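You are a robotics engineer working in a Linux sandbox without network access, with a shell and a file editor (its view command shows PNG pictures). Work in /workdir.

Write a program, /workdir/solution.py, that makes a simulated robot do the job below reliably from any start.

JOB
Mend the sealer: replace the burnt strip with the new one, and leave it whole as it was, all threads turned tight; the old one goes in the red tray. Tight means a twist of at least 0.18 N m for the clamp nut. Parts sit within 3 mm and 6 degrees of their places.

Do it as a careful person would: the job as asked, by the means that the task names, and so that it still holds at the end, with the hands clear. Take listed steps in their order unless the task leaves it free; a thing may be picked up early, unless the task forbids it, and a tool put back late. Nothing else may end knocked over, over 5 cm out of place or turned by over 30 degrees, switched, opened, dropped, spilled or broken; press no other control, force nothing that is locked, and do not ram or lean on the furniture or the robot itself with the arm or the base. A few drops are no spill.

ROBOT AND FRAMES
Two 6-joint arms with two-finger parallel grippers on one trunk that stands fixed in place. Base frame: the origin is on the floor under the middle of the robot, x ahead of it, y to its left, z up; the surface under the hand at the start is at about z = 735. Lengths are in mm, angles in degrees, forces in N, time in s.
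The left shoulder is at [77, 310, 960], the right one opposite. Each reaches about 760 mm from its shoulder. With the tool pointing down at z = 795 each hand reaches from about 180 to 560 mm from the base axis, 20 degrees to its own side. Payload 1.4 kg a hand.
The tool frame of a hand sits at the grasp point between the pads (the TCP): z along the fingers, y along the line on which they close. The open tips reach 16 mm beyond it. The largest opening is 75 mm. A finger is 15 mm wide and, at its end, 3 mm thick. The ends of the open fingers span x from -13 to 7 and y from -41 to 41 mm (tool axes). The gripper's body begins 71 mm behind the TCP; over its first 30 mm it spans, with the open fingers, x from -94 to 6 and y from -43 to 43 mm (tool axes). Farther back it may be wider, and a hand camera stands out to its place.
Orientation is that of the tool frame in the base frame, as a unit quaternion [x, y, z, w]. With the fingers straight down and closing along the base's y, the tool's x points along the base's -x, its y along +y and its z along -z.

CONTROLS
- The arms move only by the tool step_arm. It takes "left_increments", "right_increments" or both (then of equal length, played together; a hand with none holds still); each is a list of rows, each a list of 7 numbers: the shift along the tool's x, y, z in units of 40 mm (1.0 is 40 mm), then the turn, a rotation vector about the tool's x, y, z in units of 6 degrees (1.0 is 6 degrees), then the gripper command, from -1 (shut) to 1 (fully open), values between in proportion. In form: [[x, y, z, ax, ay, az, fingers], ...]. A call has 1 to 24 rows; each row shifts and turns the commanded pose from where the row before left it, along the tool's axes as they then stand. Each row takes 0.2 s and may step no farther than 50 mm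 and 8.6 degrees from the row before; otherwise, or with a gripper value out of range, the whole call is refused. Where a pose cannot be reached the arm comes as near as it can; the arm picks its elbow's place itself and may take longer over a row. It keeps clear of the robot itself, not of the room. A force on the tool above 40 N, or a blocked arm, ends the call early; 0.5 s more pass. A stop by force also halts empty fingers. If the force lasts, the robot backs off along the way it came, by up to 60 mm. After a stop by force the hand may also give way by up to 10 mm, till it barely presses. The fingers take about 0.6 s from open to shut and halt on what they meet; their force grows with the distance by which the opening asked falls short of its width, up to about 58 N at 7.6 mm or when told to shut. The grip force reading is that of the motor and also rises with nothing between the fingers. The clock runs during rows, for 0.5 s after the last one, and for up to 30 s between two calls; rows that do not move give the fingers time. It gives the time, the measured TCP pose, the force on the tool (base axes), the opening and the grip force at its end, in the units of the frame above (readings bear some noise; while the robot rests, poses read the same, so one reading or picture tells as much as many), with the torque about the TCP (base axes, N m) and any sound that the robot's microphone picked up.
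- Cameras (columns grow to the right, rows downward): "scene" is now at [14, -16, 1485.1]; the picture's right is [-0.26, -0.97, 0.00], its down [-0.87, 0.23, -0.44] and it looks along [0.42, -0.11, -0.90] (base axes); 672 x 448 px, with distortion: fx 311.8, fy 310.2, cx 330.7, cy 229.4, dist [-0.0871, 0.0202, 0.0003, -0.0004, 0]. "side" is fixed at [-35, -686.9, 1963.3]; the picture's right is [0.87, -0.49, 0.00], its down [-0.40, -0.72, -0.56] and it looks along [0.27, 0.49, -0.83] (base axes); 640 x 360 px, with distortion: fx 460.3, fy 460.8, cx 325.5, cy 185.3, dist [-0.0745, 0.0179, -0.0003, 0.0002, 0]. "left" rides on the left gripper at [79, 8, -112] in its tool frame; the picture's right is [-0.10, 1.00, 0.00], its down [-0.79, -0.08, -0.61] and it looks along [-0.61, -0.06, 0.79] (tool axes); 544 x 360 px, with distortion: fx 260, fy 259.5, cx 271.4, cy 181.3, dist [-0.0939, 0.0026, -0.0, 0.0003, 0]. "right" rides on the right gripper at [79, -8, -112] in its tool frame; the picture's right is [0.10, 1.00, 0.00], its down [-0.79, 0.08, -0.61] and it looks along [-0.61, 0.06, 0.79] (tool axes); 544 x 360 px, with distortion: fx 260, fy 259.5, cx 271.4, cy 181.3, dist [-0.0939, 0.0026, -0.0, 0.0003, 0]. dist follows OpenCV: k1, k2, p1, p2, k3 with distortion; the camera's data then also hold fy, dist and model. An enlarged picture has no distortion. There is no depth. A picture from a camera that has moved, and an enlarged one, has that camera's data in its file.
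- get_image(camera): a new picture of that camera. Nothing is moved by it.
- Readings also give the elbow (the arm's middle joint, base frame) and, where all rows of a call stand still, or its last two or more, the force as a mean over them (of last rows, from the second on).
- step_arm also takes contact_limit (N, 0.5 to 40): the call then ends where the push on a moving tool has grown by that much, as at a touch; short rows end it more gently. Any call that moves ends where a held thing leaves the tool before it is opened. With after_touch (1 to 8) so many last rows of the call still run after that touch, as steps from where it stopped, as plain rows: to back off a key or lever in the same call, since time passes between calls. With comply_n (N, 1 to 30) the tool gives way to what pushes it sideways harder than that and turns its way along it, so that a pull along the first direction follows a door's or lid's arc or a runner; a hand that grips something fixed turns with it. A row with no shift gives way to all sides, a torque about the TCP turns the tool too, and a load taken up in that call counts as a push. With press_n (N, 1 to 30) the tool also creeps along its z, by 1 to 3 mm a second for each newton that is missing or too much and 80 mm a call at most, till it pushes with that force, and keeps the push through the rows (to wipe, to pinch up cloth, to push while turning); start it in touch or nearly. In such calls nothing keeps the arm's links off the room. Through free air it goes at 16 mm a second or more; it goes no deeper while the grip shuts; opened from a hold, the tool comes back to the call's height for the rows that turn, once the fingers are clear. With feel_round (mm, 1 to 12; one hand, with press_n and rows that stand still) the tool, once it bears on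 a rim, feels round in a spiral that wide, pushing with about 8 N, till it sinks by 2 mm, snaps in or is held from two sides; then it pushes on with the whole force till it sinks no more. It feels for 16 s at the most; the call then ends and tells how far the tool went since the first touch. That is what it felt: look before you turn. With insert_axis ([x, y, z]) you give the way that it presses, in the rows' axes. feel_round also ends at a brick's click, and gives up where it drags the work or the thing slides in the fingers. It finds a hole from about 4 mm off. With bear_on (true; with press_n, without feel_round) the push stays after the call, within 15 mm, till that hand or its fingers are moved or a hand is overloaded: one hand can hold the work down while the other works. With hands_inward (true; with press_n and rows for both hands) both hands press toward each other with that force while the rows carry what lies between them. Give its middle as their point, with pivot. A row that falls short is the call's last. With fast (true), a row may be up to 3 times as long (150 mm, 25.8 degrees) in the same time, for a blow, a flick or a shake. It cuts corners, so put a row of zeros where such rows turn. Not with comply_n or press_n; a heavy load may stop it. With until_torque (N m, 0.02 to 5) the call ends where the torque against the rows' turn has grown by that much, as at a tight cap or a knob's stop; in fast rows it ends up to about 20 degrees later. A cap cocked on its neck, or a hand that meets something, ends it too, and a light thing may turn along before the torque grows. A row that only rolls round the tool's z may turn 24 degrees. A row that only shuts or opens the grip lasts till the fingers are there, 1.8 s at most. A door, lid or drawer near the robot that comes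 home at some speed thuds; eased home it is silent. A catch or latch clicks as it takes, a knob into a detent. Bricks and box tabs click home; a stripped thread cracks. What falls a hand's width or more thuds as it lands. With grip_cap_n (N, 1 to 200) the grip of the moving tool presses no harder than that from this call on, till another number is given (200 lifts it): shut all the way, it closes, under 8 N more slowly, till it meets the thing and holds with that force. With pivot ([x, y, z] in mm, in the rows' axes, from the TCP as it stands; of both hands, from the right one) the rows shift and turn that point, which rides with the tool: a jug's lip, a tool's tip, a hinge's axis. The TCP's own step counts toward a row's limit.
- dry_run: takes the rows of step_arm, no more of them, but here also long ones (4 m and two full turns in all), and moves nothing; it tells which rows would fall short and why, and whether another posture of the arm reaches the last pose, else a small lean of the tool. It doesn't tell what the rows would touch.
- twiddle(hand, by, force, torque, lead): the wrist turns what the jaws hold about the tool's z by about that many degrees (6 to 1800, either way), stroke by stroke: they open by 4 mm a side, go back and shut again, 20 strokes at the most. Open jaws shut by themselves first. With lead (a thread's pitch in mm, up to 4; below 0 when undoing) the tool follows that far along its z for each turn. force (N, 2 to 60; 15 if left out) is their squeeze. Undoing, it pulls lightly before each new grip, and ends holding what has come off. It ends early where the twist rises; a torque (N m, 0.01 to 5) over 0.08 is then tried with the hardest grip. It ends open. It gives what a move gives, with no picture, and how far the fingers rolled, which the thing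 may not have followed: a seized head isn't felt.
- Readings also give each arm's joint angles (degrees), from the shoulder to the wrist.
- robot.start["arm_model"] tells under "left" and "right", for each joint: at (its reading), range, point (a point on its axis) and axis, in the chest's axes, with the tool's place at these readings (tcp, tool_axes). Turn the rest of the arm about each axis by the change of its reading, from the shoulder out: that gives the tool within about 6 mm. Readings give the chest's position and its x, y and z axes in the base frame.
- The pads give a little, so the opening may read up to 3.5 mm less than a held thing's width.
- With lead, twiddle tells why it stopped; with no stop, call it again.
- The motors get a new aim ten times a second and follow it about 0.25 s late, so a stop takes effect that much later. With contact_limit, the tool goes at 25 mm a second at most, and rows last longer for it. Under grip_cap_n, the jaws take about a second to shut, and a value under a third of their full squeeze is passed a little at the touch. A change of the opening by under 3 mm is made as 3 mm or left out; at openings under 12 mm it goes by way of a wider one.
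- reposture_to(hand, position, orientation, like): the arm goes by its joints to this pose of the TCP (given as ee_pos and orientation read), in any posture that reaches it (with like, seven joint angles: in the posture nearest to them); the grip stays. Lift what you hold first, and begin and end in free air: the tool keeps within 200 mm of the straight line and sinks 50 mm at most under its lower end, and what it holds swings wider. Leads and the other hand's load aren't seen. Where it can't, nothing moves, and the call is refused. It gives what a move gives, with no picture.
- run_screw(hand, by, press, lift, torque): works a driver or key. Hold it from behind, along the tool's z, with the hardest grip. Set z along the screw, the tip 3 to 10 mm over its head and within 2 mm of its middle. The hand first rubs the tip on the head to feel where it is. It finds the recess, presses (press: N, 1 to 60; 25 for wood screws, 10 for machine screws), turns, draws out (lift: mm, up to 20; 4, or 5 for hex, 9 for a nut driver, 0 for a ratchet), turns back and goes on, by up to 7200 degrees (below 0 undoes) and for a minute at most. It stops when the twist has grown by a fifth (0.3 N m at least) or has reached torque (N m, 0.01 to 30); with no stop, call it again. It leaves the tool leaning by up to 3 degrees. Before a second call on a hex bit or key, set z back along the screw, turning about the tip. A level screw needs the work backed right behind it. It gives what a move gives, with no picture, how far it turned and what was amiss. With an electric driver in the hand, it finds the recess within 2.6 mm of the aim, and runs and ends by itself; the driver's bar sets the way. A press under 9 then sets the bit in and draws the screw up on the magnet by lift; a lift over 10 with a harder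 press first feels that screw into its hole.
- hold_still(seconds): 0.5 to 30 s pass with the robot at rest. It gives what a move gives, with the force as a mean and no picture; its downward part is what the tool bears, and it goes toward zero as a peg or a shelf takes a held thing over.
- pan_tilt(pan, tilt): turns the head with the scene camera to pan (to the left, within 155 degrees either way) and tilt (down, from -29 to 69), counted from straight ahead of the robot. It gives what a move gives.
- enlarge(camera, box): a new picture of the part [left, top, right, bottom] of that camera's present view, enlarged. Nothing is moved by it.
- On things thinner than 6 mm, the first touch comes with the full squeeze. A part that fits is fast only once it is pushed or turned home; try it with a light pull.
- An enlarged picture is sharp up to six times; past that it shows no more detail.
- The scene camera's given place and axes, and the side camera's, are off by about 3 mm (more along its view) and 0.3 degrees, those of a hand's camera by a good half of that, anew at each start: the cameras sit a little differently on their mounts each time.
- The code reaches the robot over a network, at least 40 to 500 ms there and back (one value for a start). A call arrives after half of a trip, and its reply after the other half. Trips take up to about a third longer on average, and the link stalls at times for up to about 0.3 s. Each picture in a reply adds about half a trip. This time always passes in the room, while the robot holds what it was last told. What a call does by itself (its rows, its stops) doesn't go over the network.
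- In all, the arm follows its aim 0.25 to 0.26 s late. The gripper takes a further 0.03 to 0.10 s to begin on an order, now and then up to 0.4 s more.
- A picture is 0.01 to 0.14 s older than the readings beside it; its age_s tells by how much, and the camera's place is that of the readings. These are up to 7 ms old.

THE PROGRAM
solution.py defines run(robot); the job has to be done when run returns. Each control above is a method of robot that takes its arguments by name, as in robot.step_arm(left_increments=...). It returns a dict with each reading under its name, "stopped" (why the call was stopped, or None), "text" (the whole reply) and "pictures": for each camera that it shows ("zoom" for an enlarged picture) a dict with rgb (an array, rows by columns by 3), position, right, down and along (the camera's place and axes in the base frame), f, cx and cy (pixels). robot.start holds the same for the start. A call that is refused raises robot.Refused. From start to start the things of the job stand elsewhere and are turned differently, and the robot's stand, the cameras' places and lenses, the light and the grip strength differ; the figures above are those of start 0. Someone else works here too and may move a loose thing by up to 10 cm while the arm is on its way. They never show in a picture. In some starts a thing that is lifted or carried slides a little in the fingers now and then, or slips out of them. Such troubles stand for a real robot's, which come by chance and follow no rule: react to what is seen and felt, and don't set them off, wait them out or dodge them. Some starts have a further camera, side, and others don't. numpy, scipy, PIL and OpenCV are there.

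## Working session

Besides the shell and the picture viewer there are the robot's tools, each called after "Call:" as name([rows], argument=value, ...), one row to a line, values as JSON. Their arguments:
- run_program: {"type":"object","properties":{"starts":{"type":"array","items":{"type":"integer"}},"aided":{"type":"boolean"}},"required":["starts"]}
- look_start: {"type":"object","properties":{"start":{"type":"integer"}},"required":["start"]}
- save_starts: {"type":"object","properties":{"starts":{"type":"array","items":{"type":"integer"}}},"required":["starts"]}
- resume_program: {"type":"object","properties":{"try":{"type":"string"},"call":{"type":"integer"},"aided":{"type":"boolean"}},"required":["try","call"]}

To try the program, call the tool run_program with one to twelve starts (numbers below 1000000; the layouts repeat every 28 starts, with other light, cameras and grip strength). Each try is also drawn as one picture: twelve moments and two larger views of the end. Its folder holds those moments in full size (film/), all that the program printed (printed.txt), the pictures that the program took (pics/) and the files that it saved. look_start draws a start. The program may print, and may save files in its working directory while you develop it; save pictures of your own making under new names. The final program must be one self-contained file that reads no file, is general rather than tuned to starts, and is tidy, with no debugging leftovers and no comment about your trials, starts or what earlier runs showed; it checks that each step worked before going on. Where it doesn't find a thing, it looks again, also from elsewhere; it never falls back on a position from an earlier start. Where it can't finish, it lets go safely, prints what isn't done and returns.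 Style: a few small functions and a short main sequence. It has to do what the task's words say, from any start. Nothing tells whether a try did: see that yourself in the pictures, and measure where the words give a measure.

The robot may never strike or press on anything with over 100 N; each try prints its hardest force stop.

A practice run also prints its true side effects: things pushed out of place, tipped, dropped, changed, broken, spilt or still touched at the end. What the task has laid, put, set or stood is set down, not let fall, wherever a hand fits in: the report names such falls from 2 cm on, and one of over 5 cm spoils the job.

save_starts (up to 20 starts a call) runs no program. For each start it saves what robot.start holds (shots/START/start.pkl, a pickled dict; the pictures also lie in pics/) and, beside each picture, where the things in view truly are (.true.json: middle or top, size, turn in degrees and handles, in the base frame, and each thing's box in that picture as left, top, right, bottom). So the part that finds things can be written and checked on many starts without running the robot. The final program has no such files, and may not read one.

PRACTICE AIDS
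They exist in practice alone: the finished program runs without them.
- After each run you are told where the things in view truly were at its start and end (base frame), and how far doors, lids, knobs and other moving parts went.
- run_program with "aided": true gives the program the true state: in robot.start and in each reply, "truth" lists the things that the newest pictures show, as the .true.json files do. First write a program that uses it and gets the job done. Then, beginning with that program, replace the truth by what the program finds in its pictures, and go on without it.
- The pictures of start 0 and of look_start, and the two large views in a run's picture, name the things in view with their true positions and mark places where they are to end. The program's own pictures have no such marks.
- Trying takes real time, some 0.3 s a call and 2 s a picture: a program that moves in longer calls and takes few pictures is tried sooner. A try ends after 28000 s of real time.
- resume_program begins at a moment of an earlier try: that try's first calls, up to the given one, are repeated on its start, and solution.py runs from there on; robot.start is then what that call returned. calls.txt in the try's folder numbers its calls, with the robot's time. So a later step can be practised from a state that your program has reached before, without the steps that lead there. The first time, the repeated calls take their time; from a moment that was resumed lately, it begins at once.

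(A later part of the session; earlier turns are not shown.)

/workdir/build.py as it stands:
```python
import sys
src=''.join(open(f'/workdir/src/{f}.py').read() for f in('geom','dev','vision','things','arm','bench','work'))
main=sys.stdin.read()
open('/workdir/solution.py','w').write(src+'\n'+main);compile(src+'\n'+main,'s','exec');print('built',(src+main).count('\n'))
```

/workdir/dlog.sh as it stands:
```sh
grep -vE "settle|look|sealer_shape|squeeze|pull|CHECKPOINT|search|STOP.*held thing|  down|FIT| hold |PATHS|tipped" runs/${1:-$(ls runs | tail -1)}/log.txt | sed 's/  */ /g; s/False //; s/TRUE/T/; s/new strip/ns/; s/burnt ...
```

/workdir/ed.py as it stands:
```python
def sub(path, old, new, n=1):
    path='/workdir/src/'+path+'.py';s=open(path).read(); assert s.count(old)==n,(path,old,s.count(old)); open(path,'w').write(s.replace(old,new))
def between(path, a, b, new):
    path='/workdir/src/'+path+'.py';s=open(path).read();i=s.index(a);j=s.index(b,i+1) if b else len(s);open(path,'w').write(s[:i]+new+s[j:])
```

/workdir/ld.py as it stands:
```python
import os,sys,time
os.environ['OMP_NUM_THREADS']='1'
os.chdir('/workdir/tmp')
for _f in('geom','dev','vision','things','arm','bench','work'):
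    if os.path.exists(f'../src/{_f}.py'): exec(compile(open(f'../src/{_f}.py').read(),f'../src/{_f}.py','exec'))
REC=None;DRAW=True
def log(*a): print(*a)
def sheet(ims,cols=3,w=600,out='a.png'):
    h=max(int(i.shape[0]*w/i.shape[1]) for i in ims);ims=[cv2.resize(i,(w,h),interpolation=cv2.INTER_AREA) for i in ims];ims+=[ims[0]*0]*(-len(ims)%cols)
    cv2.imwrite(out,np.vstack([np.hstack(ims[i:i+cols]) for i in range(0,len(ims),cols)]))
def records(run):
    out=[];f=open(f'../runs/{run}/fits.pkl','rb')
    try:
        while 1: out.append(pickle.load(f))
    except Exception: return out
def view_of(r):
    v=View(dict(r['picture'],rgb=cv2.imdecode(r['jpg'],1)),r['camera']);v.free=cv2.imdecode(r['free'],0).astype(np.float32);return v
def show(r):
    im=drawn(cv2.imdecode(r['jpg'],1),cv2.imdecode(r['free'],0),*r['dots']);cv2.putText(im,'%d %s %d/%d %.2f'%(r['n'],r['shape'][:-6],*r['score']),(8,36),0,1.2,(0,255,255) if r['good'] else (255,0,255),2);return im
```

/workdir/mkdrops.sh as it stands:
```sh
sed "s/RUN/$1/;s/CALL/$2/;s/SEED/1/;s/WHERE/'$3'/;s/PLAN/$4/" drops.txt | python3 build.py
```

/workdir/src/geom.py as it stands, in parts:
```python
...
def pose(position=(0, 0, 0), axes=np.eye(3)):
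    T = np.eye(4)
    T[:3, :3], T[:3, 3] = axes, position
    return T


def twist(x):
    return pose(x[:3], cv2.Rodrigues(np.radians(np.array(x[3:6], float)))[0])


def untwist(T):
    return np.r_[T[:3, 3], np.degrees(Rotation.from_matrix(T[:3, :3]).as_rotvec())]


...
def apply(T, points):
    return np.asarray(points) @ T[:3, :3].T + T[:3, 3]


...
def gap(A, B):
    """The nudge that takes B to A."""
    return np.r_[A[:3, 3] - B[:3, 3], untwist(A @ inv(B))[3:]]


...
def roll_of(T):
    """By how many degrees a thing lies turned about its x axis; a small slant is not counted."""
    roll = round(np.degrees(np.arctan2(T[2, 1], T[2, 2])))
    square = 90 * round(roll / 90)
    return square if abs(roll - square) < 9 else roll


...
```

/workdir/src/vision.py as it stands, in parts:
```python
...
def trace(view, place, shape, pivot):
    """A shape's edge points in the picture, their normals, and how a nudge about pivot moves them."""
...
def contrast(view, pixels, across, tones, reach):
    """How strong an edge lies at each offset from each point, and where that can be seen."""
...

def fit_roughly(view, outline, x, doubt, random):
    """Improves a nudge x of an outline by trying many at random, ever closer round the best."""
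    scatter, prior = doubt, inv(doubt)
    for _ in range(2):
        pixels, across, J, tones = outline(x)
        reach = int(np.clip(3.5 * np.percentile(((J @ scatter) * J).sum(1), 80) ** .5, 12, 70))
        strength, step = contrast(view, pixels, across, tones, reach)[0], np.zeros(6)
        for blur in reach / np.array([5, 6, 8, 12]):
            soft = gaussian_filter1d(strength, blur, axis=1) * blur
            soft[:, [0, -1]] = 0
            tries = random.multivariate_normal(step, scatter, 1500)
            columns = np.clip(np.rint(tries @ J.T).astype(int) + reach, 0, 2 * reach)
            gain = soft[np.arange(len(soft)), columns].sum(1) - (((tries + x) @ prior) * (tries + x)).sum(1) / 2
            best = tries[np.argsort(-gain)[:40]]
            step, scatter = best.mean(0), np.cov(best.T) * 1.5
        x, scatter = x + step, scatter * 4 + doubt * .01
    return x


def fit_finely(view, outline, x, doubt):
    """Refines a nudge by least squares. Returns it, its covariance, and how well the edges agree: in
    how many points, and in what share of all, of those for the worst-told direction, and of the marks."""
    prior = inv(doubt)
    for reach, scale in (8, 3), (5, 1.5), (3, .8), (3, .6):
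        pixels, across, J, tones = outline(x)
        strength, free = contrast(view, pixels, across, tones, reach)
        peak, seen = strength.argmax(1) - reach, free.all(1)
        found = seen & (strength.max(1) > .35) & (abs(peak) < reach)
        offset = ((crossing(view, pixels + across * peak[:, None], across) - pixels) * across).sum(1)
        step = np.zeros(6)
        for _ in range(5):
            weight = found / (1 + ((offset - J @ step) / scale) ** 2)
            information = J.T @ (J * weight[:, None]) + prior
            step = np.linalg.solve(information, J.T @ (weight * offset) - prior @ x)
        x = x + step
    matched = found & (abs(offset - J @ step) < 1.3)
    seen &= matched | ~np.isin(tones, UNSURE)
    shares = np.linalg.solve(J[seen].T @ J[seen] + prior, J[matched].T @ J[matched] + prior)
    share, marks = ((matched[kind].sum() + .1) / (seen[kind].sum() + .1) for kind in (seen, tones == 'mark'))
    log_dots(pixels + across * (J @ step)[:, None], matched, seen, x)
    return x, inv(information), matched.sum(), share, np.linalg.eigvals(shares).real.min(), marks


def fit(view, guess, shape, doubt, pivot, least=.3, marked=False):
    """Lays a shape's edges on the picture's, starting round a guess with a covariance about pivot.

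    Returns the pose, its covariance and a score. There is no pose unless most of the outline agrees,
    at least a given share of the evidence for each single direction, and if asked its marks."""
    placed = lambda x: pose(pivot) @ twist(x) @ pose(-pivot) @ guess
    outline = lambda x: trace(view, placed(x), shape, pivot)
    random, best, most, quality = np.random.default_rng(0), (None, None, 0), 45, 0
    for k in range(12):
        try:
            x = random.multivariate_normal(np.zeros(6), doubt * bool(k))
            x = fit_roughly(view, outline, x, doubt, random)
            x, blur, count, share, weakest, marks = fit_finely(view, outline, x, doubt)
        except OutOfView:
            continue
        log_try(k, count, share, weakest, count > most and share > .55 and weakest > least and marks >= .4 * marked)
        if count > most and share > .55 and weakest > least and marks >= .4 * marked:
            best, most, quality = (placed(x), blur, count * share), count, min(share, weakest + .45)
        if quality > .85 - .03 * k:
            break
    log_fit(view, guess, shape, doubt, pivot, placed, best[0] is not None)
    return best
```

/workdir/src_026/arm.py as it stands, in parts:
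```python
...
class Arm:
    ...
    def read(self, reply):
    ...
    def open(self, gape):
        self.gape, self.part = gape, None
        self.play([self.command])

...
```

```bash
cd /workdir && bash dlog.sh
```

```text
[361 658] found ns [49 -300 -57] -90 0 1 ERR [0 0 0] yaw -0 T [49 -301 -58] yaw -90 tilt 0
[364 668] found ns [50 -299 -57 ] -90 0 1 ERR [1 1 0 ] yaw -0 T [49 -301 -58] yaw -90 tilt 0
[368 677] found ns [49 -300 -57] -90 0 1 ERR [0 0 0] yaw -0 T [49 -301 -58] yaw -90 tilt 0
[384 701] found ns [30 -299 -57] -110 0 1 ERR [0 0 0] yaw -0 T [30 -300 -58] yaw -110 tilt 0
[388 715] found ns [30 -299 -59] 70 0 0 ERR [0 0 -1] yaw 0 T [30 -300 -58] yaw -110 tilt 0
[391 722] found ns [31 -302 -59] 70 0 0 ERR [1 -2 -1] yaw -0 T [30 -300 -58] yaw -110 tilt 0
[400 739] tip at [66 -437 -48] 60 [-0 0 0]
[407 752] DROPPED tip -90
[407 752] top right -10 48
[410 755] found ns [106 -377 -53] 61 -90 0 ERR [1 -2 -2] yaw 0 T [101 -372 -56] yaw -119 tilt 90
[417 772] found ns [106 -375 -54] -119 90 0 ERR [1 -1 -3] yaw -0 T [101 -372 -56] yaw -119 tilt 90
[420 779] found ns [106 -377 -50] -119 90 0 ERR [0 -2 -0] yaw -0 T [101 -372 -56] yaw -119 tilt 90
[427 794] tip at [50 -270 -50] -75 [-0 -0 0]
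[434 810] DROPPED tip 180
[438 814] surveyed ns [40 -301 -58 0 0 92 ] ERR [-3 -1 0] yaw 0 T [43 -301 -58] yaw -88 tilt 180
[438 814] MOVE ns seat right [40 -301] -88 0 [30 -299] -110 -30 [0 0]
[441 822] found ns [45 -302 -48] -88 -180 1 ERR [2 -1 -0] yaw -0 T [43 -301 -58] yaw -88 tilt 180
[441 822] MISHAP the ns has been moved
[445 837] TURN right [45 -302] -88 -180 -30 [0 0]
[448 842] found ns [44 -303 -48 ] -89 -180 1 ERR [1 -2 -0 ] yaw -0 T [43 -301 -58] yaw -88 tilt 180
[451 852] found ns [44 -303 -48] -88 180 1 ERR [1 -2 -0] yaw -0 T [43 -301 -58] yaw -88 tilt 180
[466 877] found ns [28 -298 -49] -110 -180 0 ERR [-0 -3 -1] yaw -0 T [29 -295 -58] yaw -110 tilt 180
[466 877] TURN right [28 -298] 70 180 True -70 [0 0]
[470 894] found ns [30 -296 -47] 70 180 0 ERR [1 -1 0] yaw 0 T [29 -295 -58] yaw -110 tilt 180
[473 902] found ns [28 -296 -48] 70 -180 0 ERR [-0 -1 -0] yaw 0 T [29 -295 -58] yaw -110 tilt 180
[477 915] tip at [66 -438 -47] 59 [-0 0 0 ]
[484 928] top right -10 50
[487 932] found ns [95 -374 -53] 60 90 0 ERR [1 -1 -2] yaw -0 T [98 -376 -56] yaw -120 tilt 90
[487 932] TURN right [95 -374] 60 90 True -30 [0 20]
[491 944] found ns [93 -373 -53] 60 90 0 ERR [-0 -0 -2] yaw -0 T [98 -376 -56] yaw -120 tilt 90
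[494 950] found ns [93 -374 -52] 60 90 0 ERR [-0 -0 -1] yaw -0 T [98 -376 -56] yaw -120 tilt 90
[503 965] tip at [5 -346 -49] 44 [-0 0 0]
[510 977] MOVE ns seat right [20 -319] 60 0 [0 0] 90 True -30 [0 0]
[513 980] found ns [14 -315 -59] 60 0 0 ERR [-0 -0 -1] yaw 0 T [15 -315 -58] yaw -120 tilt 0
[516 986] found ns [14 -316 -58] 60 0 0 ERR [-0 -1 -0 ] yaw -0 T [15 -315 -58] yaw -120 tilt 0
[522 1005] DROPPED 0 0
[529 1013] surveyed ns [-91 -58 -58 0 0 74 ] ERR [-2 -1 0] yaw 0 T [-90 -57 -58] yaw -106 tilt 0
[529 1013] MOVE ns seat left [-91 -58] -106 0 [0 0] -90 True -30 [0 0]
[534 1024] found ns [-92 -58 -57] -106 0 1 ERR [-2 -1 0] yaw -0 T [-90 -57 -58] yaw -106 tilt 0
[537 1030] found ns [-94 -59 -58] -106 0 1 ERR [-4 -2 -0] yaw -0 T [-90 -57 -58] yaw -106 tilt 0
[545 1048] DROPPED 0 0
[553 1060] surveyed ns [-18 4 0 0 0 90] ERR [-3 1 -2] yaw 0 T [-15 3 2] yaw -90 tilt 90
[553 1060] MOVE ns seat right [-18 4] 90 0 [0 0] 90 True -30 [0 0]
[557 1067] found ns [-20 3 6 ] 90 90 0 ERR [-0 0 -0] yaw -0 T [-15 3 2] yaw -90 tilt 90
[557 1067] MISHAP the ns has been moved
[561 1079] top right 20 46
[564 1083] found ns [-22 5 13] 89 54 0 ERR [-3 2 9] yaw -0 T [-15 3 2] yaw -90 tilt 90
[564 1083] TURN right [-22 5] 89 54 True -30 [0 20]
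[567 1092] found ns [-20 5 8] 90 90 0 ERR [-0 2 1] yaw -0 T [-15 3 2] yaw -90 tilt 90
[567 1092] MISHAP the ns has been moved
[571 1106] top right 20 46
[574 1110] found ns [-22 5 13] 89 50 0 ERR [-3 2 9] yaw -0 T [-15 3 2] yaw -90 tilt 90
[574 1110] TURN right [-22 5] 89 50 True -30 [0 20]
[577 1119] found ns [-20 5 8] 90 90 0 ERR [-0 2 1] yaw -0 T [-15 3 2] yaw -90 tilt 90
[577 1119] MISHAP the ns has been moved
[581 1133] top right 20 46
[584 1137] found ns [-14 5 19] 89 -130 0 ERR [-3 2 8] yaw -0 T [-15 3 2] yaw -90 tilt 90
[584 1137] TURN right [-14 5] 89 -130 True -30 [0 20]
[587 1146] found ns [-10 4 9 ] 89 -90 0 ERR [-0 1 2 ] yaw -0 T [-15 3 2] yaw -90 tilt 90
[587 1146] MISHAP the ns has been moved
[591 1159] top right 19 45
[594 1163] found ns [-24 6 18] 89 58 0 ERR [-5 3 13] yaw -0 T [-15 3 2] yaw -90 tilt 90
[594 1163] TURN right [-24 6] 89 58 True -30 [0 20]
[597 1173] found ns [-20 4 11] 90 90 0 ERR [-0 1 4] yaw -0 T [-15 3 2] yaw -90 tilt 90
[597 1173] MISHAP the ns has been moved
[601 1187] top right 20 47
[604 1191] found ns [-9 3 7 ] 90 -90 1 ERR [0 0 0] yaw -0 T [-15 3 2] yaw -90 tilt 90
[604 1191] TURN right [-9 3] 90 -90 True -30 [0 20]
[608 1201] found ns [-10 2 6] 89 -90 0 ERR [-0 -0 -0] yaw -0 T [-15 3 2] yaw -90 tilt 90
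[611 1208] found ns [-10 3 6] 89 -90 1 ERR [-0 0 -0] yaw -0 T [-15 3 2] yaw -90 tilt 90
[615 1219] tip at [50 -270 -50 ] -75 [-0 -0 0]
[623 1241] MOVE ns seat right [50 -299] -90 0 [30 -299] -110 -30 [0 0]
[626 1245] found ns [43 -301 -58] -90 0 0 ERR [0 1 -0] yaw 0 T [43 -303 -58] yaw 90 tilt 0
[629 1252] found ns [42 -302 -58] -90 0 0 ERR [-0 0 -0] yaw 0 T [43 -303 -58] yaw 90 tilt 0
[644 1278] found ns [30 -299 -57] -110 0 0 ERR [-0 0 0] yaw -0 T [31 -300 -58] yaw 70 tilt 0
[644 1278] MOVE ns seat right [30 -299] 70 0 [0 0] 90 True -30 [0 0]
[648 1292] found ns [31 -299 -59] 70 0 0 ERR [0 0 -1] yaw -0 T [31 -300 -58] yaw 70 tilt 0
[651 1299] found ns [30 -301 -59] 70 0 0 ERR [-0 -1 -1] yaw -0 T [31 -300 -58] yaw 70 tilt 0
[661 1322] DROPPED 0 0
[668 1330] surveyed ns [-11 -32 0 0 0 66 ] ERR [-5 0 0] yaw -0 T [-7 -32 0] yaw 66 tilt 0
[668 1330] MOVE ns seat right [-11 -32 ] 66 0 [0 0] 90 True -30 [0 0]
[672 1337] found ns [-7 -31 -0] 66 0 0 ERR [0 0 -0] yaw 0 T [-7 -32 0] yaw 66 tilt 0
[675 1343] found ns [-6 -31 -0] 66 0 0 ERR [0 0 -0] yaw 0 T [-7 -32 0] yaw 66 tilt 0
[681 1361] DROPPED 0 0
```

```bash
cd /workdir && cat v.py; cat > t30.py <<'EOF'
exec(open('/workdir/ld.py').read())
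R=[r for r in records('044_start102') if r['n'] in (564,604) and r['shape']=='strip_shape']
ims=[]
for n in 564,604:
    rs=[r for r in R if r['n']==n]
    print(n,[(roll_of(r['guess']),roll_of(r['result']),int(r['good']),*map(int,r['score'][:2]),round(float(r['score'][2]),2)) for r in rs])
    best=sorted(rs,key=lambda r:-r['score'][0]**2/r['score'][1])[:1]+[r for r in rs if roll_of(r['guess'])==-90][:1]
    ims+=[show(r) for r in best]
sheet(ims,2,800)
EOF
python3 t30.py
```

```text
exec(open('/workdir/ld.py').read())
cols=int(sys.argv[1]);ims=[]
for a in sys.argv[2:]:
    run,ns=a.split(':');R=records(run)
    for n in ns.split(','):
        ims+=[show(r) for r in R if r['n']==int(n)][:1]
sheet(ims,cols,1800//cols if cols>2 else 800)
564 [(0, 0, 0, 235, 321, 0.2), (23, 54, 1, 213, 218, 0.85), (46, 54, 1, 213, 218, 0.85), (68, 58, 1, 202, 218, 0.69), (90, 90, 0, 206, 238, 0.46), (113, 58, 1, 200, 218, 0.68), (136, 147, 0, 192, 238, 0.22), (158, 162, 0, 208, 238, 0.21), (-180, 180, 0, 210, 238, 0.2), (-157, -126, 1, 213, 218, 0.85), (-134, -126, 1, 213, 218, 0.85), (-112, -122, 1, 202, 218, 0.69), (-90, -90, 0, 219, 321, 0.47), (-67, -113, 1, 201, 218, 0.57), (-44, -33, 0, 234, 321, 0.16), (-22, -21, 0, 218, 321, 0.25)]
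604 [(0, 0, 0, 239, 321, 0.19), (21, 50, 1, 210, 218, 0.67), (44, 50, 1, 210, 218, 0.67), (66, 53, 1, 201, 218, 0.67), (90, 90, 0, 150, 238, 0.06), (111, 53, 1, 200, 218, 0.67), (134, 140, 0, 166, 238, 0.0), (156, 160, 0, 207, 238, 0.07), (180, 180, 0, 210, 238, 0.2), (-159, -130, 1, 210, 218, 0.67), (-136, -130, 1, 210, 218, 0.67), (-114, -127, 1, 201, 218, 0.67), (-90, -100, 0, 156, 321, 0.16), (-69, -127, 1, 201, 218, 0.67), (-46, -90, 1, 318, 321, 0.95), (-24, -41, 0, 217, 321, 0.3)]
```

View /workdir/tmp/a.png

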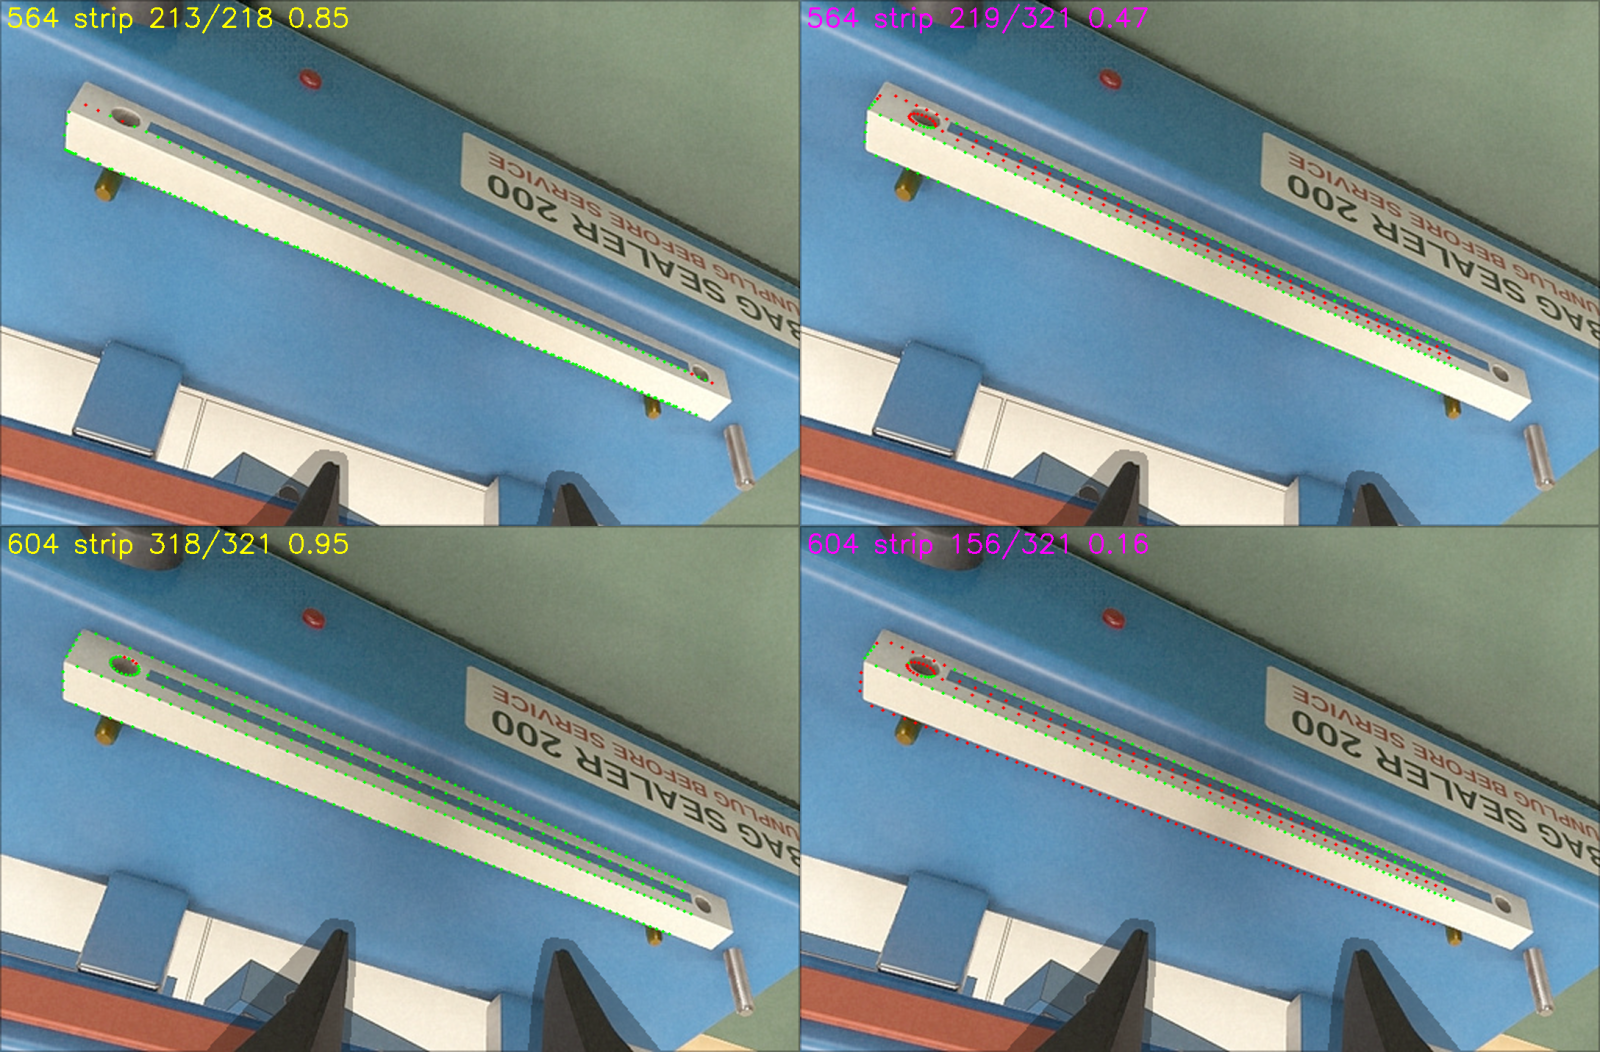

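```bash
cd /workdir && cat > tmp/e.py <<'EOF'
exec(open('/workdir/ed.py').read())
sub('vision','''def fit_roughly(view, outline, x, doubt, random):
    """Improves a nudge x of an outline by trying many at random, ever closer round the best."""
    scatter, prior = doubt, inv(doubt)
''','''def fit_roughly(view, outline, x, doubt, share, random):
    """Improves a nudge x of an outline by trying many at random, ever closer round the best."""
    scatter, prior = doubt * share, inv(doubt)
''')
sub('vision','x = fit_roughly(view, outline, x, doubt, random)','x = fit_roughly(view, outline, x, doubt, SHARES[k], random)')
EOF
python3 tmp/e.py; cat > t30.py <<'EOF'
exec(open('/workdir/ld.py').read())
def log(*a): pass
R=[r for r in records('044_start102') if r['n'] in (564,574,584,594,604) and r['shape']=='strip_shape' and abs(roll_of(r['guess']))==90]
for name,SHARES in ('old',[1]*12),('.1',[1,.1]*6),('.25',[1,.25]*6),('.04',[1,.04]*6),('mix',[1,1,.1,.1]*3):
    out=[]
    for r in R:
        p,_,s=fit(view_of(r),r['guess'],strip_shape,r['doubt'],r['pivot'],marked=True);out.append((roll_of(r['guess']),int(s)))
    print(name,out)
EOF
python3 t30.py
```

```text
old [(90, 0), (-90, 0), (90, 0), (-90, 0), (90, 0), (-90, 0), (90, 199), (-90, 0), (90, 0), (-90, 0)]
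.1 [(90, 0), (-90, 0), (90, 234), (-90, 0), (90, 0), (-90, 0), (90, 203), (-90, 0), (90, 0), (-90, 0)]
.25 [(90, 0), (-90, 0), (90, 0), (-90, 0), (90, 234), (-90, 0), (90, 203), (-90, 0), (90, 0), (-90, 0)]
.04 [(90, 0), (-90, 0), (90, 236), (-90, 0), (90, 0), (-90, 0), (90, 203), (-90, 0), (90, 0), (-90, 0)]
mix [(90, 0), (-90, 0), (90, 0), (-90, 0), (90, 0), (-90, 0), (90, 199), (-90, 0), (90, 0), (-90, 0)]
```

```bash
cd /workdir && cat > t30.py <<'EOF'
exec(open('/workdir/ld.py').read())
def log(*a): pass
R=[r for r in records('044_start102') if r['n']==604 and r['shape']=='strip_shape']
good=max(R,key=lambda r:r['score'][0]);r=[r for r in R if roll_of(r['guess'])==-90][0]
print(gap(good['result'],r['guess']),untwist(inv(r['guess'])@good['result']),np.diag(r['doubt'])**.5,r['pivot']-r['guess'][:3,3])
v=view_of(r);pivot=r['pivot'];placed=lambda x: pose(pivot)@twist(x)@pose(-pivot)@r['guess'];outline=lambda x: trace(v,placed(x),strip_shape,pivot)
xt=untwist(pose(-pivot)@good['result']@inv(r['guess'])@pose(pivot));print('xt',xt)
rnd=np.random.default_rng(0)
for sh in 1,.1,.01:
    x=fit_roughly(v,outline,xt,r['doubt'],sh,rnd);print(sh,x-xt,fit_finely(v,outline,x,r['doubt'])[2:])
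print(fit_finely(v,outline,xt,r['doubt'])[2:])
for k in range(8):
    x0=rnd.multivariate_normal(np.zeros(6),r['doubt']);x=fit_roughly(v,outline,x0,r['doubt'],.1,rnd);print(x0-xt,x-xt,fit_finely(v,outline,x,r['doubt'])[2])
EOF
python3 t30.py
```

```text
[ 0.48 -1.18 -4.46  0.46  1.64  0.29] [-1.19  4.47 -0.38  1.64 -0.28 -0.46] [3.  3.  2.  1.  1.  1.5] [-10.     0.07  -0.25]
xt [ 0.48 -1.23 -4.18  0.46  1.64  0.29]
1 [-2.28  0.79  3.14 -0.29 -1.64 -0.2 ] (np.int64(99), np.float64(0.30862659607598875), np.float64(0.05885792077241863), np.float64(0.4180407371483996))
0.1 [-2.25  0.82  2.82 -0.36 -1.39 -0.3 ] (np.int64(108), np.float64(0.3366552475864216), np.float64(0.05188765716395024), np.float64(0.3986420950533463))
0.01 [-0.96  0.41  1.14 -0.24 -0.82 -0.22] (np.int64(110), np.float64(0.3428838368109623), np.float64(0.12187599244788316), np.float64(0.4180407371483996))
(np.int64(108), np.float64(0.3366552475864216), np.float64(0.1158321059703426), np.float64(0.3986420950533463))
[-4.65  5.51  5.62 -0.61 -1.66 -1.78] [-2.27  0.87  2.98 -0.27 -1.35 -0.13] 115
[-4.73  1.69  2.61 -0.4  -2.81 -0.77] [-2.23  0.86  3.01 -0.31 -1.5  -0.21] 113
[ 1.16  3.45  4.38 -0.96 -1.87 -1.02] [-2.58  2.01  3.42 -0.65 -1.2  -0.49] 115
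[-0.29  1.03  4.17 -1.57 -0.15  1.62] [-2.63  1.62  3.4  -1.01 -1.16 -0.18] 141
[ 4.55  2.61  6.49  1.1  -1.78  0.66] [ 5.28 -0.23  6.18 -0.5  -1.66 -0.39] 155
[ 5.13  3.42  4.07 -0.36 -1.66 -2.88] [-0.52  9.44  2.36 -1.47 -0.84 -1.31] 141
[-2.89  6.35  2.91 -1.79 -2.23 -0.02] [-2.34  5.9   3.   -0.35 -1.7  -0.35] 143
[-0.78  1.76  6.32 -0.72 -1.11  2.21] [-3.72  2.35  5.17  0.07 -1.7   1.06] 145
```

```bash
cd /workdir && cat >> t30.py <<'EOF'
print('----',good['score'],roll_of(good['result']),np.allclose(good['camera'],r['camera']),good['picture']['f'],r['picture']['f'])
px,across,J,tones=outline(xt);print(len(px),len(good['dots'][0]),abs(px-good['dots'][0]).max() if len(px)==len(good['dots'][0]) else '')
st,free=contrast(v,px,across,tones,8)
np.set_printoptions(precision=1)
for i in range(30,len(px),40): print(tones[i],px[i].round(),st[i])
EOF
python3 t30.py | sed -n '/----/,$p'
```

```text
---- (np.int64(318), np.int64(321), np.float64(0.9466206228151101)) -90 True 483.0 483.0
321 321 0.10470246800565519
any [257. 201.] [0.  0.  0.  0.1 0.2 0.7 1.  1.  1.  1.  1.  0.8 0.5 0.2 0.1 0.1 0.2]
any [52. 95.] [0.  0.  0.1 0.  0.  0.3 0.7 0.9 0.9 0.9 0.7 0.4 0.1 0.1 0.  0.  0.1]
any [325. 205.] [0.  0.  0.  0.  0.1 0.3 0.7 0.9 0.9 0.9 0.7 0.3 0.2 0.6 0.9 1.  1. ]
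any [139. 104.] [1.  1.  0.9 0.5 0.2 0.6 0.9 1.  1.  1.  0.9 0.7 0.5 0.4 0.3 0.2 0.3]
any [377. 205.] [1.  1.  1.  0.9 0.4 0.5 0.9 1.  1.  1.  0.9 0.7 0.3 0.3 0.4 0.4 0.4]
mark [75. 95.] [0.9 0.8 0.7 0.7 0.7 0.4 0.6 1.  1.  1.  1.  0.9 0.4 0.1 0.1 0.1 0.2]
mark [408. 231.] [0.9 1.  1.  1.  0.8 0.6 1.  1.  1.  1.  0.9 0.5 0.4 0.7 0.9 0.9 0.9]
mark [400. 221.] [0.8 1.  1.  1.  1.  0.6 0.8 1.  1.  1.  0.9 0.4 0.6 0.9 1.  1.  1. ]
```

```bash
cd /workdir && cat > tmp/e.py <<'EOF'
exec(open('/workdir/ed.py').read())
sub('vision','def fit_roughly(view, outline, x, doubt, share, random):','def fit_roughly(view, outline, x, doubt, random):')
sub('vision','scatter, prior = doubt * share, inv(doubt)','scatter, prior = doubt, inv(doubt)')
sub('vision','doubt, SHARES[k], random)','doubt, random)')
sub('vision','''        peak, seen = strength.argmax(1) - reach, free.all(1)
''','''        nearness = 1 - NEAR * (np.arange(-reach, reach + 1) / 8) ** 2
        peak, seen = (strength * nearness).argmax(1) - reach, free.all(1)
''')
EOF
python3 tmp/e.py; cat > t30.py <<'EOF'
exec(open('/workdir/ld.py').read())
def log(*a): pass
R=[r for r in records('044_start102') if r['n'] in (564,574,584,594,604) and r['shape']=='strip_shape' and abs(roll_of(r['guess']))==90]
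for NEAR in 0,.1,.2,.4:
    out=[]
    for r in R:
        p,_,s=fit(view_of(r),r['guess'],strip_shape,r['doubt'],r['pivot'],marked=True);out.append((roll_of(r['guess']),int(s)))
    print(NEAR,out)
EOF
python3 t30.py
```

```text
0 [(90, 0), (-90, 0), (90, 0), (-90, 0), (90, 0), (-90, 0), (90, 199), (-90, 0), (90, 0), (-90, 0)]
0.1 [(90, 232), (-90, 315), (90, 238), (-90, 317), (90, 234), (-90, 317), (90, 224), (-90, 307), (90, 236), (-90, 315)]
0.2 [(90, 232), (-90, 315), (90, 238), (-90, 317), (90, 234), (-90, 317), (90, 224), (-90, 307), (90, 236), (-90, 315)]
0.4 [(90, 232), (-90, 315), (90, 238), (-90, 319), (90, 234), (-90, 317), (90, 224), (-90, 307), (90, 236), (-90, 315)]
```

```bash
cd /workdir && cat > t31.py <<'EOF'
exec(open('/workdir/ld.py').read())
def log(*a): pass
import collections
DRAW=False
rng=np.random.default_rng(0);stat=collections.defaultdict(list)
for run in sys.argv[1:]:
    R=records(run)
    for i in rng.permutation(len(R))[:130]:
        r=R[i];v=view_of(r);sh=globals()[r['shape']];res=[]
        least=.1 if r['shape']=='sealer_shape' else .2 if r['held'] and np.allclose(r['pivot'],0) else .3
        for NEAR in 0,.15:
            t=time.time();res.append((*fit(v,r['guess'],sh,r['doubt'],r['pivot'],least),time.time()-t))
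        (a,_,sa,ta),(b,_,sb,tb)=res
        key=r['shape']+('H' if least==.2 else 'S' if r['side']=='scene' else '')
        d=np.nan if a is None or b is None else norm(apply(b@inv(a),r['pivot'])-r['pivot'])
        stat[key].append((a is not None,b is not None,sa,sb,d,ta,tb))
        if (a is None)!=(b is None) or d>2: print(run,r['n'],key,round(sa),round(sb),round(d,1))
for k,s in stat.items():
    s=np.array(s,float);print(k,len(s),s[:,:2].sum(0),s[:,2:4].mean(0),'d',np.nanpercentile(s[:,4],[50,90,100]),s[:,5:].mean(0))
EOF
export OMP_NUM_THREADS=1; (python3 t31.py 029_start102 029_start58 > tmp/a.txt & python3 t31.py 029_start781 029_start850 > tmp/b.txt; wait); cat tmp/a.txt tmp/b.txt
```

```text
029_start102 369 sealer_shape 0 46 nan
sealer_shape 157 [151. 152.] [96.6  97.31] d [0.   0.04 0.69] [0.12 0.11]
tray_shape 2 [1. 1.] [37.5 37.5] d [0. 0. 0.] [0.2 0.2]
nut_shape 11 [11. 11.] [110.31 110.95] d [0.02 0.15 0.16] [0.02 0.02]
nut_shapeH 20 [20. 20.] [ 99.12 100.69] d [0.02 0.05 0.06] [0.02 0.02]
strip_shape 8 [8. 8.] [299.7  299.94] d [0.   0.01 0.01] [0.05 0.05]
cover_shapeH 7 [7. 7.] [131.8  138.15] d [0.09 0.25 0.44] [0.06 0.07]
cover_shape 6 [6. 6.] [187.74 188.06] d [0.02 0.03 0.03] [0.03 0.03]
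strip_shapeH 17 [17. 17.] [238.95 246.47] d [0.01 0.03 0.14] [0.05 0.04]
sealer_shapeS 4 [4. 4.] [287.3  288.88] d [0.02 0.05 0.05] [0.07 0.07]
collar_shapeH 19 [19. 19.] [102.31 103.6 ] d [0.01 0.03 0.04] [0.02 0.02]
collar_shape 9 [9. 9.] [115.87 117.39] d [0.01 0.02 0.04] [0.02 0.02]
cover_shapeH 9 [9. 9.] [130.89 137.52] d [0.02 0.05 0.05] [0.07 0.05]
sealer_shape 161 [160. 160.] [102.5  102.82] d [0.   0.03 0.19] [0.09 0.09]
nut_shape 9 [9. 9.] [110.08 111.27] d [0.05 0.1  0.12] [0.02 0.02]
strip_shape 4 [4. 4.] [290.9 307.9] d [0.01 0.06 0.09] [0.05 0.05]
tray_shape 2 [2. 2.] [71.56 71.56] d [0.01 0.02 0.02] [0.13 0.06]
collar_shapeH 20 [20. 20.] [90.38 91.31] d [0.03 0.05 0.11] [0.02 0.02]
sealer_shapeS 4 [4. 4.] [279.28 279.27] d [0.14 0.32 0.35] [0.07 0.07]
nut_shapeH 17 [17. 17.] [ 99.43 100.99] d [0.04 0.08 0.09] [0.02 0.02]
collar_shape 11 [11. 11.] [119.01 120.55] d [0.01 0.03 0.13] [0.02 0.02]
strip_shapeH 18 [18. 18.] [239.2  246.89] d [0.02 0.06 0.25] [0.05 0.04]
cover_shape 5 [5. 5.] [182.86 183.97] d [0.01 0.02 0.02] [0.03 0.03]
```

```bash
cd /workdir && cat > tmp/e.py <<'EOF'
exec(open('/workdir/ed.py').read())
sub('vision','nearness = 1 - NEAR * (np.arange(-reach, reach + 1) / 8) ** 2','nearness = 1 - (np.arange(-reach, reach + 1) / 20) ** 2')
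EOF
python3 tmp/e.py
bash mkdrops.sh 029_start850 319 tray "[(0,0),(.3,0),(.5,-45),(.7,0),(.85,0),(.15,40),(.95,30),(.6,0)]"
```

```text
built 1454
```

Call:
resume_program(try="029_start850", call=319, aided=true)

```text
start 850: the program ran to its end; ended at 1001 s after 259 calls; force stops 0; side effects: sealer burnt was dropped, not set down; picture: runs/045_start850/film.png
truly, at the start (base frame, mm): new strip middle [310.0, -320.0, 759.0], turned -90.0 degrees; strip cover middle [445.0, -50.0, 811.0], turned -90.0 degrees; clamp collar middle [445.0, 70.0, 813.0], turned -90.0 degrees; clamp collar middle [445.0, -170.0, 813.0], turned -90.0 degrees; clamp nut middle [445.0, 70.0, 826.0], turned -90.0 degrees; clamp nut middle [445.0, -170.0, 826.0], turned -90.0 degrees; red tray top [415.0, 280.0, 750.0], turned -90.0 degrees; green work board middle [395.0, -50.0, 744.0], turned -90.0 degrees; bag sealer middle [462.0, -50.0, 810.0], turned -90.0 degrees; scrap tray middle [415.0, 280.0, 759.0], turned -90.0 degrees; sealer leaflet middle [670.0, -50.0, 868.0], turned -90.0 degrees
truly, at the end (base frame, mm): new strip middle [310.0, -320.0, 759.0], turned -90.0 degrees; strip cover middle [324.0, 7.0, 753.0], turned -90.0 degrees; clamp collar middle [384.0, 148.0, 751.0], turned -22.0 degrees; clamp collar middle [385.0, -249.0, 751.0], turned -179.0 degrees; clamp nut middle [443.0, 145.0, 753.0], turned -121.0 degrees; clamp nut middle [444.0, -251.0, 753.0], turned -17.0 degrees; burnt strip middle [461.0, 187.0, 751.0], turned -25.0 degrees; red tray top [415.0, 280.0, 750.0], turned -90.0 degrees; scrap tray middle [415.0, 280.0, 759.0], turned -90.0 degrees; bag sealer middle [462.0, -50.0, 810.0], turned -90.0 degrees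; green work board middle [395.0, -50.0, 744.0], turned -90.0 degrees; sealer leaflet middle [670.0, -50.0, 868.0], turned -90.0 degrees
```

```bash
cd /workdir && bash dlog.sh
```

```text
[321 522] DROPPED 0 0
[328 531] surveyed bs [-72 1 -58 0 0 90 ] ERR [-1 -1 0] yaw -1 T [-71 3 -58] yaw -89 tilt 0
[328 531] MOVE bs tray left [-72 1 ] -90 0 [-33 329] 0 True -30 [0 0]
[332 538] found bs [-70 0 -60] -89 0 -1 ERR [0 -2 -2] yaw -0 T [-71 3 -58] yaw -89 tilt 0
[336 547] found bs [-70 1 -59] -89 0 0 ERR [0 -1 -1] yaw -0 T [-71 3 -58] yaw -89 tilt 0
[347 564] DROPPED 0 0
[354 573] surveyed bs [-12 39 0 0 0 100 ] ERR [-2 -0 0] yaw 0 T [-10 40 0] yaw -80 tilt 0
[354 573] MOVE bs tray left [-12 39] -80 0 [-33 329] 0 True -30 [0 0]
[357 579] found bs [-10 39 -1] -79 0 0 ERR [0 -0 -1] yaw 0 T [-10 40 0] yaw -80 tilt 0
[360 586] found bs [-10 39 -0] -79 0 0 ERR [0 -0 -0] yaw 0 T [-10 40 0] yaw -80 tilt 0
[371 604] DROPPED 0 -28
[378 612] surveyed bs [-18 115 0 0 0 136 ] ERR [-3 1 0] yaw 1 T [-15 115 0] yaw -45 tilt 0
[378 612] MOVE bs tray left [-18 115] -44 0 [-33 329] 0 True -30 [0 0]
[383 619] found bs [-13 115 0] -45 0 0 ERR [1 0 0] yaw -0 T [-15 115 0] yaw -45 tilt 0
[387 626] found bs [-13 115 -0] -45 0 0 ERR [1 0 -0] yaw -0 T [-15 115 0] yaw -45 tilt 0
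[398 645] DROPPED 0 0
[405 653] surveyed bs [13 232 -58 0 0 156 ] ERR [0 1 -2] yaw 0 T [14 231 -56] yaw -24 tilt 90
[405 653] MOVE bs tray left [13 232] -24 0 [-33 329] 0 True -30 [0 0]
[408 658] found bs [15 236 -50] -24 90 0 ERR [0 0 0] yaw -0 T [14 231 -56] yaw -24 tilt 90
[408 658] MISHAP the bs has been moved
[412 668] MOVE bs tray left [15 236] -24 90 [-33 334] 0 True -30 [0 0]
[415 671] found bs [15 236 -50] -24 90 0 ERR [0 1 1] yaw -0 T [14 231 -56] yaw -24 tilt 90
[418 677] found bs [16 236 -49] -24 90 1 ERR [1 0 1 ] yaw -0 T [14 231 -56] yaw -24 tilt 90
[424 690] DROPPED 0 0
[431 697] surveyed bs [-25 245 -58 0 0 158 ] ERR [1 1 -2] yaw 0 T [-25 245 -56] yaw -22 tilt 90
[431 697] MOVE bs tray left [-25 245 ] -22 0 [-170 -0] -90 0 [0 0]
[435 702] found bs [-21 249 -50] -22 90 1 ERR [2 -0 0] yaw 0 T [-25 245 -56] yaw -22 tilt 90
[435 702] MISHAP the bs has been moved
[439 712] MOVE bs tray left [-21 249 ] -22 90 [-165 -0] -90 0 [0 0]
[443 716] found bs [-18 247 -50] -22 90 1 ERR [6 -1 0 ] yaw 0 T [-25 245 -56] yaw -22 tilt 90
[452 746] surveyed bs [-25 245 -58 0 0 -22 ] ERR [1 1 -2] yaw 0 T [-25 245 -56] yaw -22 tilt 90
[452 746] MISHAP the bs was not where it had been
[452 746] MOVE bs tray left [-25 245 ] -22 0 [-170 -0] -90 0 [0 0]
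[456 751] found bs [-21 248 -50] -22 90 1 ERR [2 -0 0 ] yaw 0 T [-25 245 -56] yaw -22 tilt 90
[456 751] MISHAP the bs has been moved
[460 768] MOVE bs tray left [-21 248] -22 90 [-165 -0] -90 0 [0 0]
[463 771] found bs [-20 248 -49] -22 90 2 ERR [3 -1 1] yaw 0 T [-25 245 -56] yaw -22 tilt 90
[472 794] surveyed bs [-25 245 -58 0 0 -22 ] ERR [1 1 -2] yaw 0 T [-25 245 -56] yaw -22 tilt 90
[472 794] MISHAP the bs was not where it had been
[472 794] MOVE bs tray left [-25 245 ] -22 0 [-170 -0] -90 0 [0 0]
[476 800] found bs [-25 239 -50] -22 -90 1 ERR [2 -0 -0] yaw 0 T [-25 245 -56] yaw -22 tilt 90
[476 800] MISHAP the bs has been moved
[480 810] MOVE bs tray left [-25 239] -22 -90 [-33 324] 0 True -30 [0 0]
[483 814] found bs [-27 240 -50] -22 -90 0 ERR [0 0 0] yaw 0 T [-25 245 -56] yaw -22 tilt 90
[486 819] found bs [-26 240 -49] -22 -90 0 ERR [1 0 1] yaw 0 T [-25 245 -56] yaw -22 tilt 90
[492 835] DROPPED 0 40
[499 844] surveyed bs [-22 1 0 0 0 88 ] ERR [-2 0 0] yaw -1 T [-20 2 0] yaw -91 tilt 0
[499 844] MOVE bs tray left [-22 1] -92 0 [-33 329] 0 True -30 [0 0]
[503 851] found bs [-19 0 -1] -91 0 0 ERR [0 -1 -1] yaw -0 T [-20 2 0] yaw -91 tilt 0
[506 858] found bs [-19 0 -1] -91 0 0 ERR [0 -1 -1] yaw -0 T [-20 2 0] yaw -91 tilt 0
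[517 878] DROPPED 0 30
[524 884] surveyed bs [-37 263 -58 0 0 178 ] ERR [-1 0 0] yaw 1 T [-35 264 -58] yaw -3 tilt 0
[524 884] MOVE bs tray left [-37 263] -2 0 [-170 -0] -90 0 [20 0]
[527 894] found bs [-30 264 -61 ] -2 11 0 ERR [5 -0 -3] yaw 0 T [-35 264 -58] yaw -3 tilt 0
[530 904] found bs [-29 262 -59] -3 0 1 ERR [6 -1 -1] yaw -0 T [-35 264 -58] yaw -3 tilt 0
[556 963] surveyed bs [-168 19 -58 -0 -0 -90 ] ERR [-1 -1 0] yaw -0 T [-167 21 -58] yaw -90 tilt 0
[556 963] MISHAP the bs was not where it had been
[556 963] MOVE bs tray left [-168 19] -90 0 [-33 329] 0 True -30 [0 0]
[560 970] found bs [-166 14 -60] -90 0 -1 ERR [0 -5 -2] yaw -0 T [-167 21 -58] yaw -90 tilt 0
[564 978] found bs [-166 15 -59] -90 0 -1 ERR [0 -4 -1] yaw -0 T [-167 21 -58] yaw -90 tilt 0
[575 998] DROPPED 0 0
```

```bash
cd /workdir && cat > t30.py <<'EOF'
exec(open('/workdir/ld.py').read())
R=records('045_start850');ims=[]
for lo,hi in (444,449),(464,469),(536,553):
    rs=[r for r in R if lo<=r['n']<=hi and r['shape']=='strip_shape' and not r['held']]
    for n in sorted({r['n'] for r in rs})[:1]:
        q=[r for r in rs if r['n']==n];print(n,[(roll_of(r['guess']),roll_of(r['result']),int(r['good']),*map(int,r['score'][:2]),round(float(r['score'][2]),2)) for r in q])
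        ims.append(show(max(q,key=lambda r:r['score'][0]**2/r['score'][1])))
sheet(ims,3,600)
EOF
python3 t30.py; sed -n '/^\[53[3-9]/p;/^\[54/p' runs/045_start850/log.txt | grep -v FIT | sed 's/  */ /g' | cut -c1-150
```

```text
446 [(0, 0, 0, 171, 296, 0.15), (21, 0, 0, 171, 280, 0.0), (43, 90, 1, 190, 190, 1.0), (66, 90, 1, 191, 191, 1.0), (90, 90, 1, 128, 128, 1.0), (111, 90, 1, 190, 190, 1.0), (133, 90, 1, 190, 190, 1.0), (156, 180, 0, 140, 190, 0.24), (180, 180, 0, 125, 186, 0.07), (-159, -161, 0, 68, 191, 0.0), (-137, -90, 1, 190, 190, 1.0), (-114, -90, 1, 191, 191, 1.0), (-90, -90, 1, 128, 128, 1.0), (-69, -90, 1, 190, 190, 1.0), (-47, -90, 1, 190, 190, 1.0), (-24, 0, 0, 169, 261, 0.0)]
466 [(0, 0, 0, 174, 287, 0.1), (21, 0, 0, 173, 277, 0.0), (44, 90, 1, 190, 190, 1.0), (66, 90, 1, 190, 190, 1.0), (90, 90, 1, 190, 190, 1.0), (111, 90, 1, 190, 190, 1.0), (134, 90, 1, 190, 190, 1.0), (156, 132, 0, 131, 191, 0.07), (180, 180, 0, 132, 189, 0.14), (-159, 180, 0, 131, 190, 0.12), (-136, -90, 1, 190, 190, 1.0), (-114, -90, 1, 190, 190, 1.0), (-90, -90, 1, 190, 190, 1.0), (-69, -90, 1, 190, 190, 1.0), (-46, -90, 1, 190, 190, 1.0), (-24, 0, 0, 168, 275, 0.28)]
550 [(0, 0, 0, 287, 312, 0.18), (23, 0, 0, 283, 311, 0.15), (45, 70, 0, 194, 300, 0.0), (68, 56, 0, 169, 291, 0.08), (90, 90, 0, 135, 198, 0.13), (113, 119, 0, 197, 216, 0.0), (135, 119, 0, 197, 226, 0.0), (158, -180, 0, 213, 229, 0.2), (-180, -180, 0, 214, 230, 0.2), (-157, -110, 0, 197, 233, 0.08), (-135, -110, 0, 196, 223, 0.0), (-112, -109, 0, 196, 227, 0.0), (-90, -90, 0, 135, 198, 0.13), (-67, -68, 0, 123, 319, 0.07), (-45, 0, 0, 281, 310, 0.18), (-22, 0, 0, 285, 312, 0.18)]
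[536 915] settle 5 [-0.41 -1.95 -8.89 -0.65 0.06 0.11]
[537 917] squeeze 14.8
[538 919] pull [-0.41 -0.18 43. ] [ 0.2 -1. -2.8] 13.3
[539 919] hold [ 9.83 -1.49 -9.06 -14.32 5.19 0.57] ERR [19.03 -2.36 -3.1 ] yaw 1.9 TRUE [-36. 267. -15.] yaw -3.0 tilt 22
[539 919] CHECKPOINT picked call 539
[541 925] look [-3.15 4.4 -1.36 -1.19 -0.08 0.23] tip [-175.08 17.13 -2.96] sd [0.26 1.26 0.51]
[542 925] hold [ 11.17 -2.52 -8.79 -10.47 4.1 -0.21] ERR [ 0.73 -22.03 -0.03] yaw 1.1 TRUE [-176. 26. -15.] yaw -91.0 tilt 17
[544 928] down [ 1.89 -0.12 0.14 -0.21 -0.31 0.11] [-0.3 -0.2 4.6]
[549 932] look [-0.95 2.26 -1.05 -0.25 -0.12 -0.45] tip [-168.71 24.68 -2.53] sd [0.27 1.23 0.44]
```

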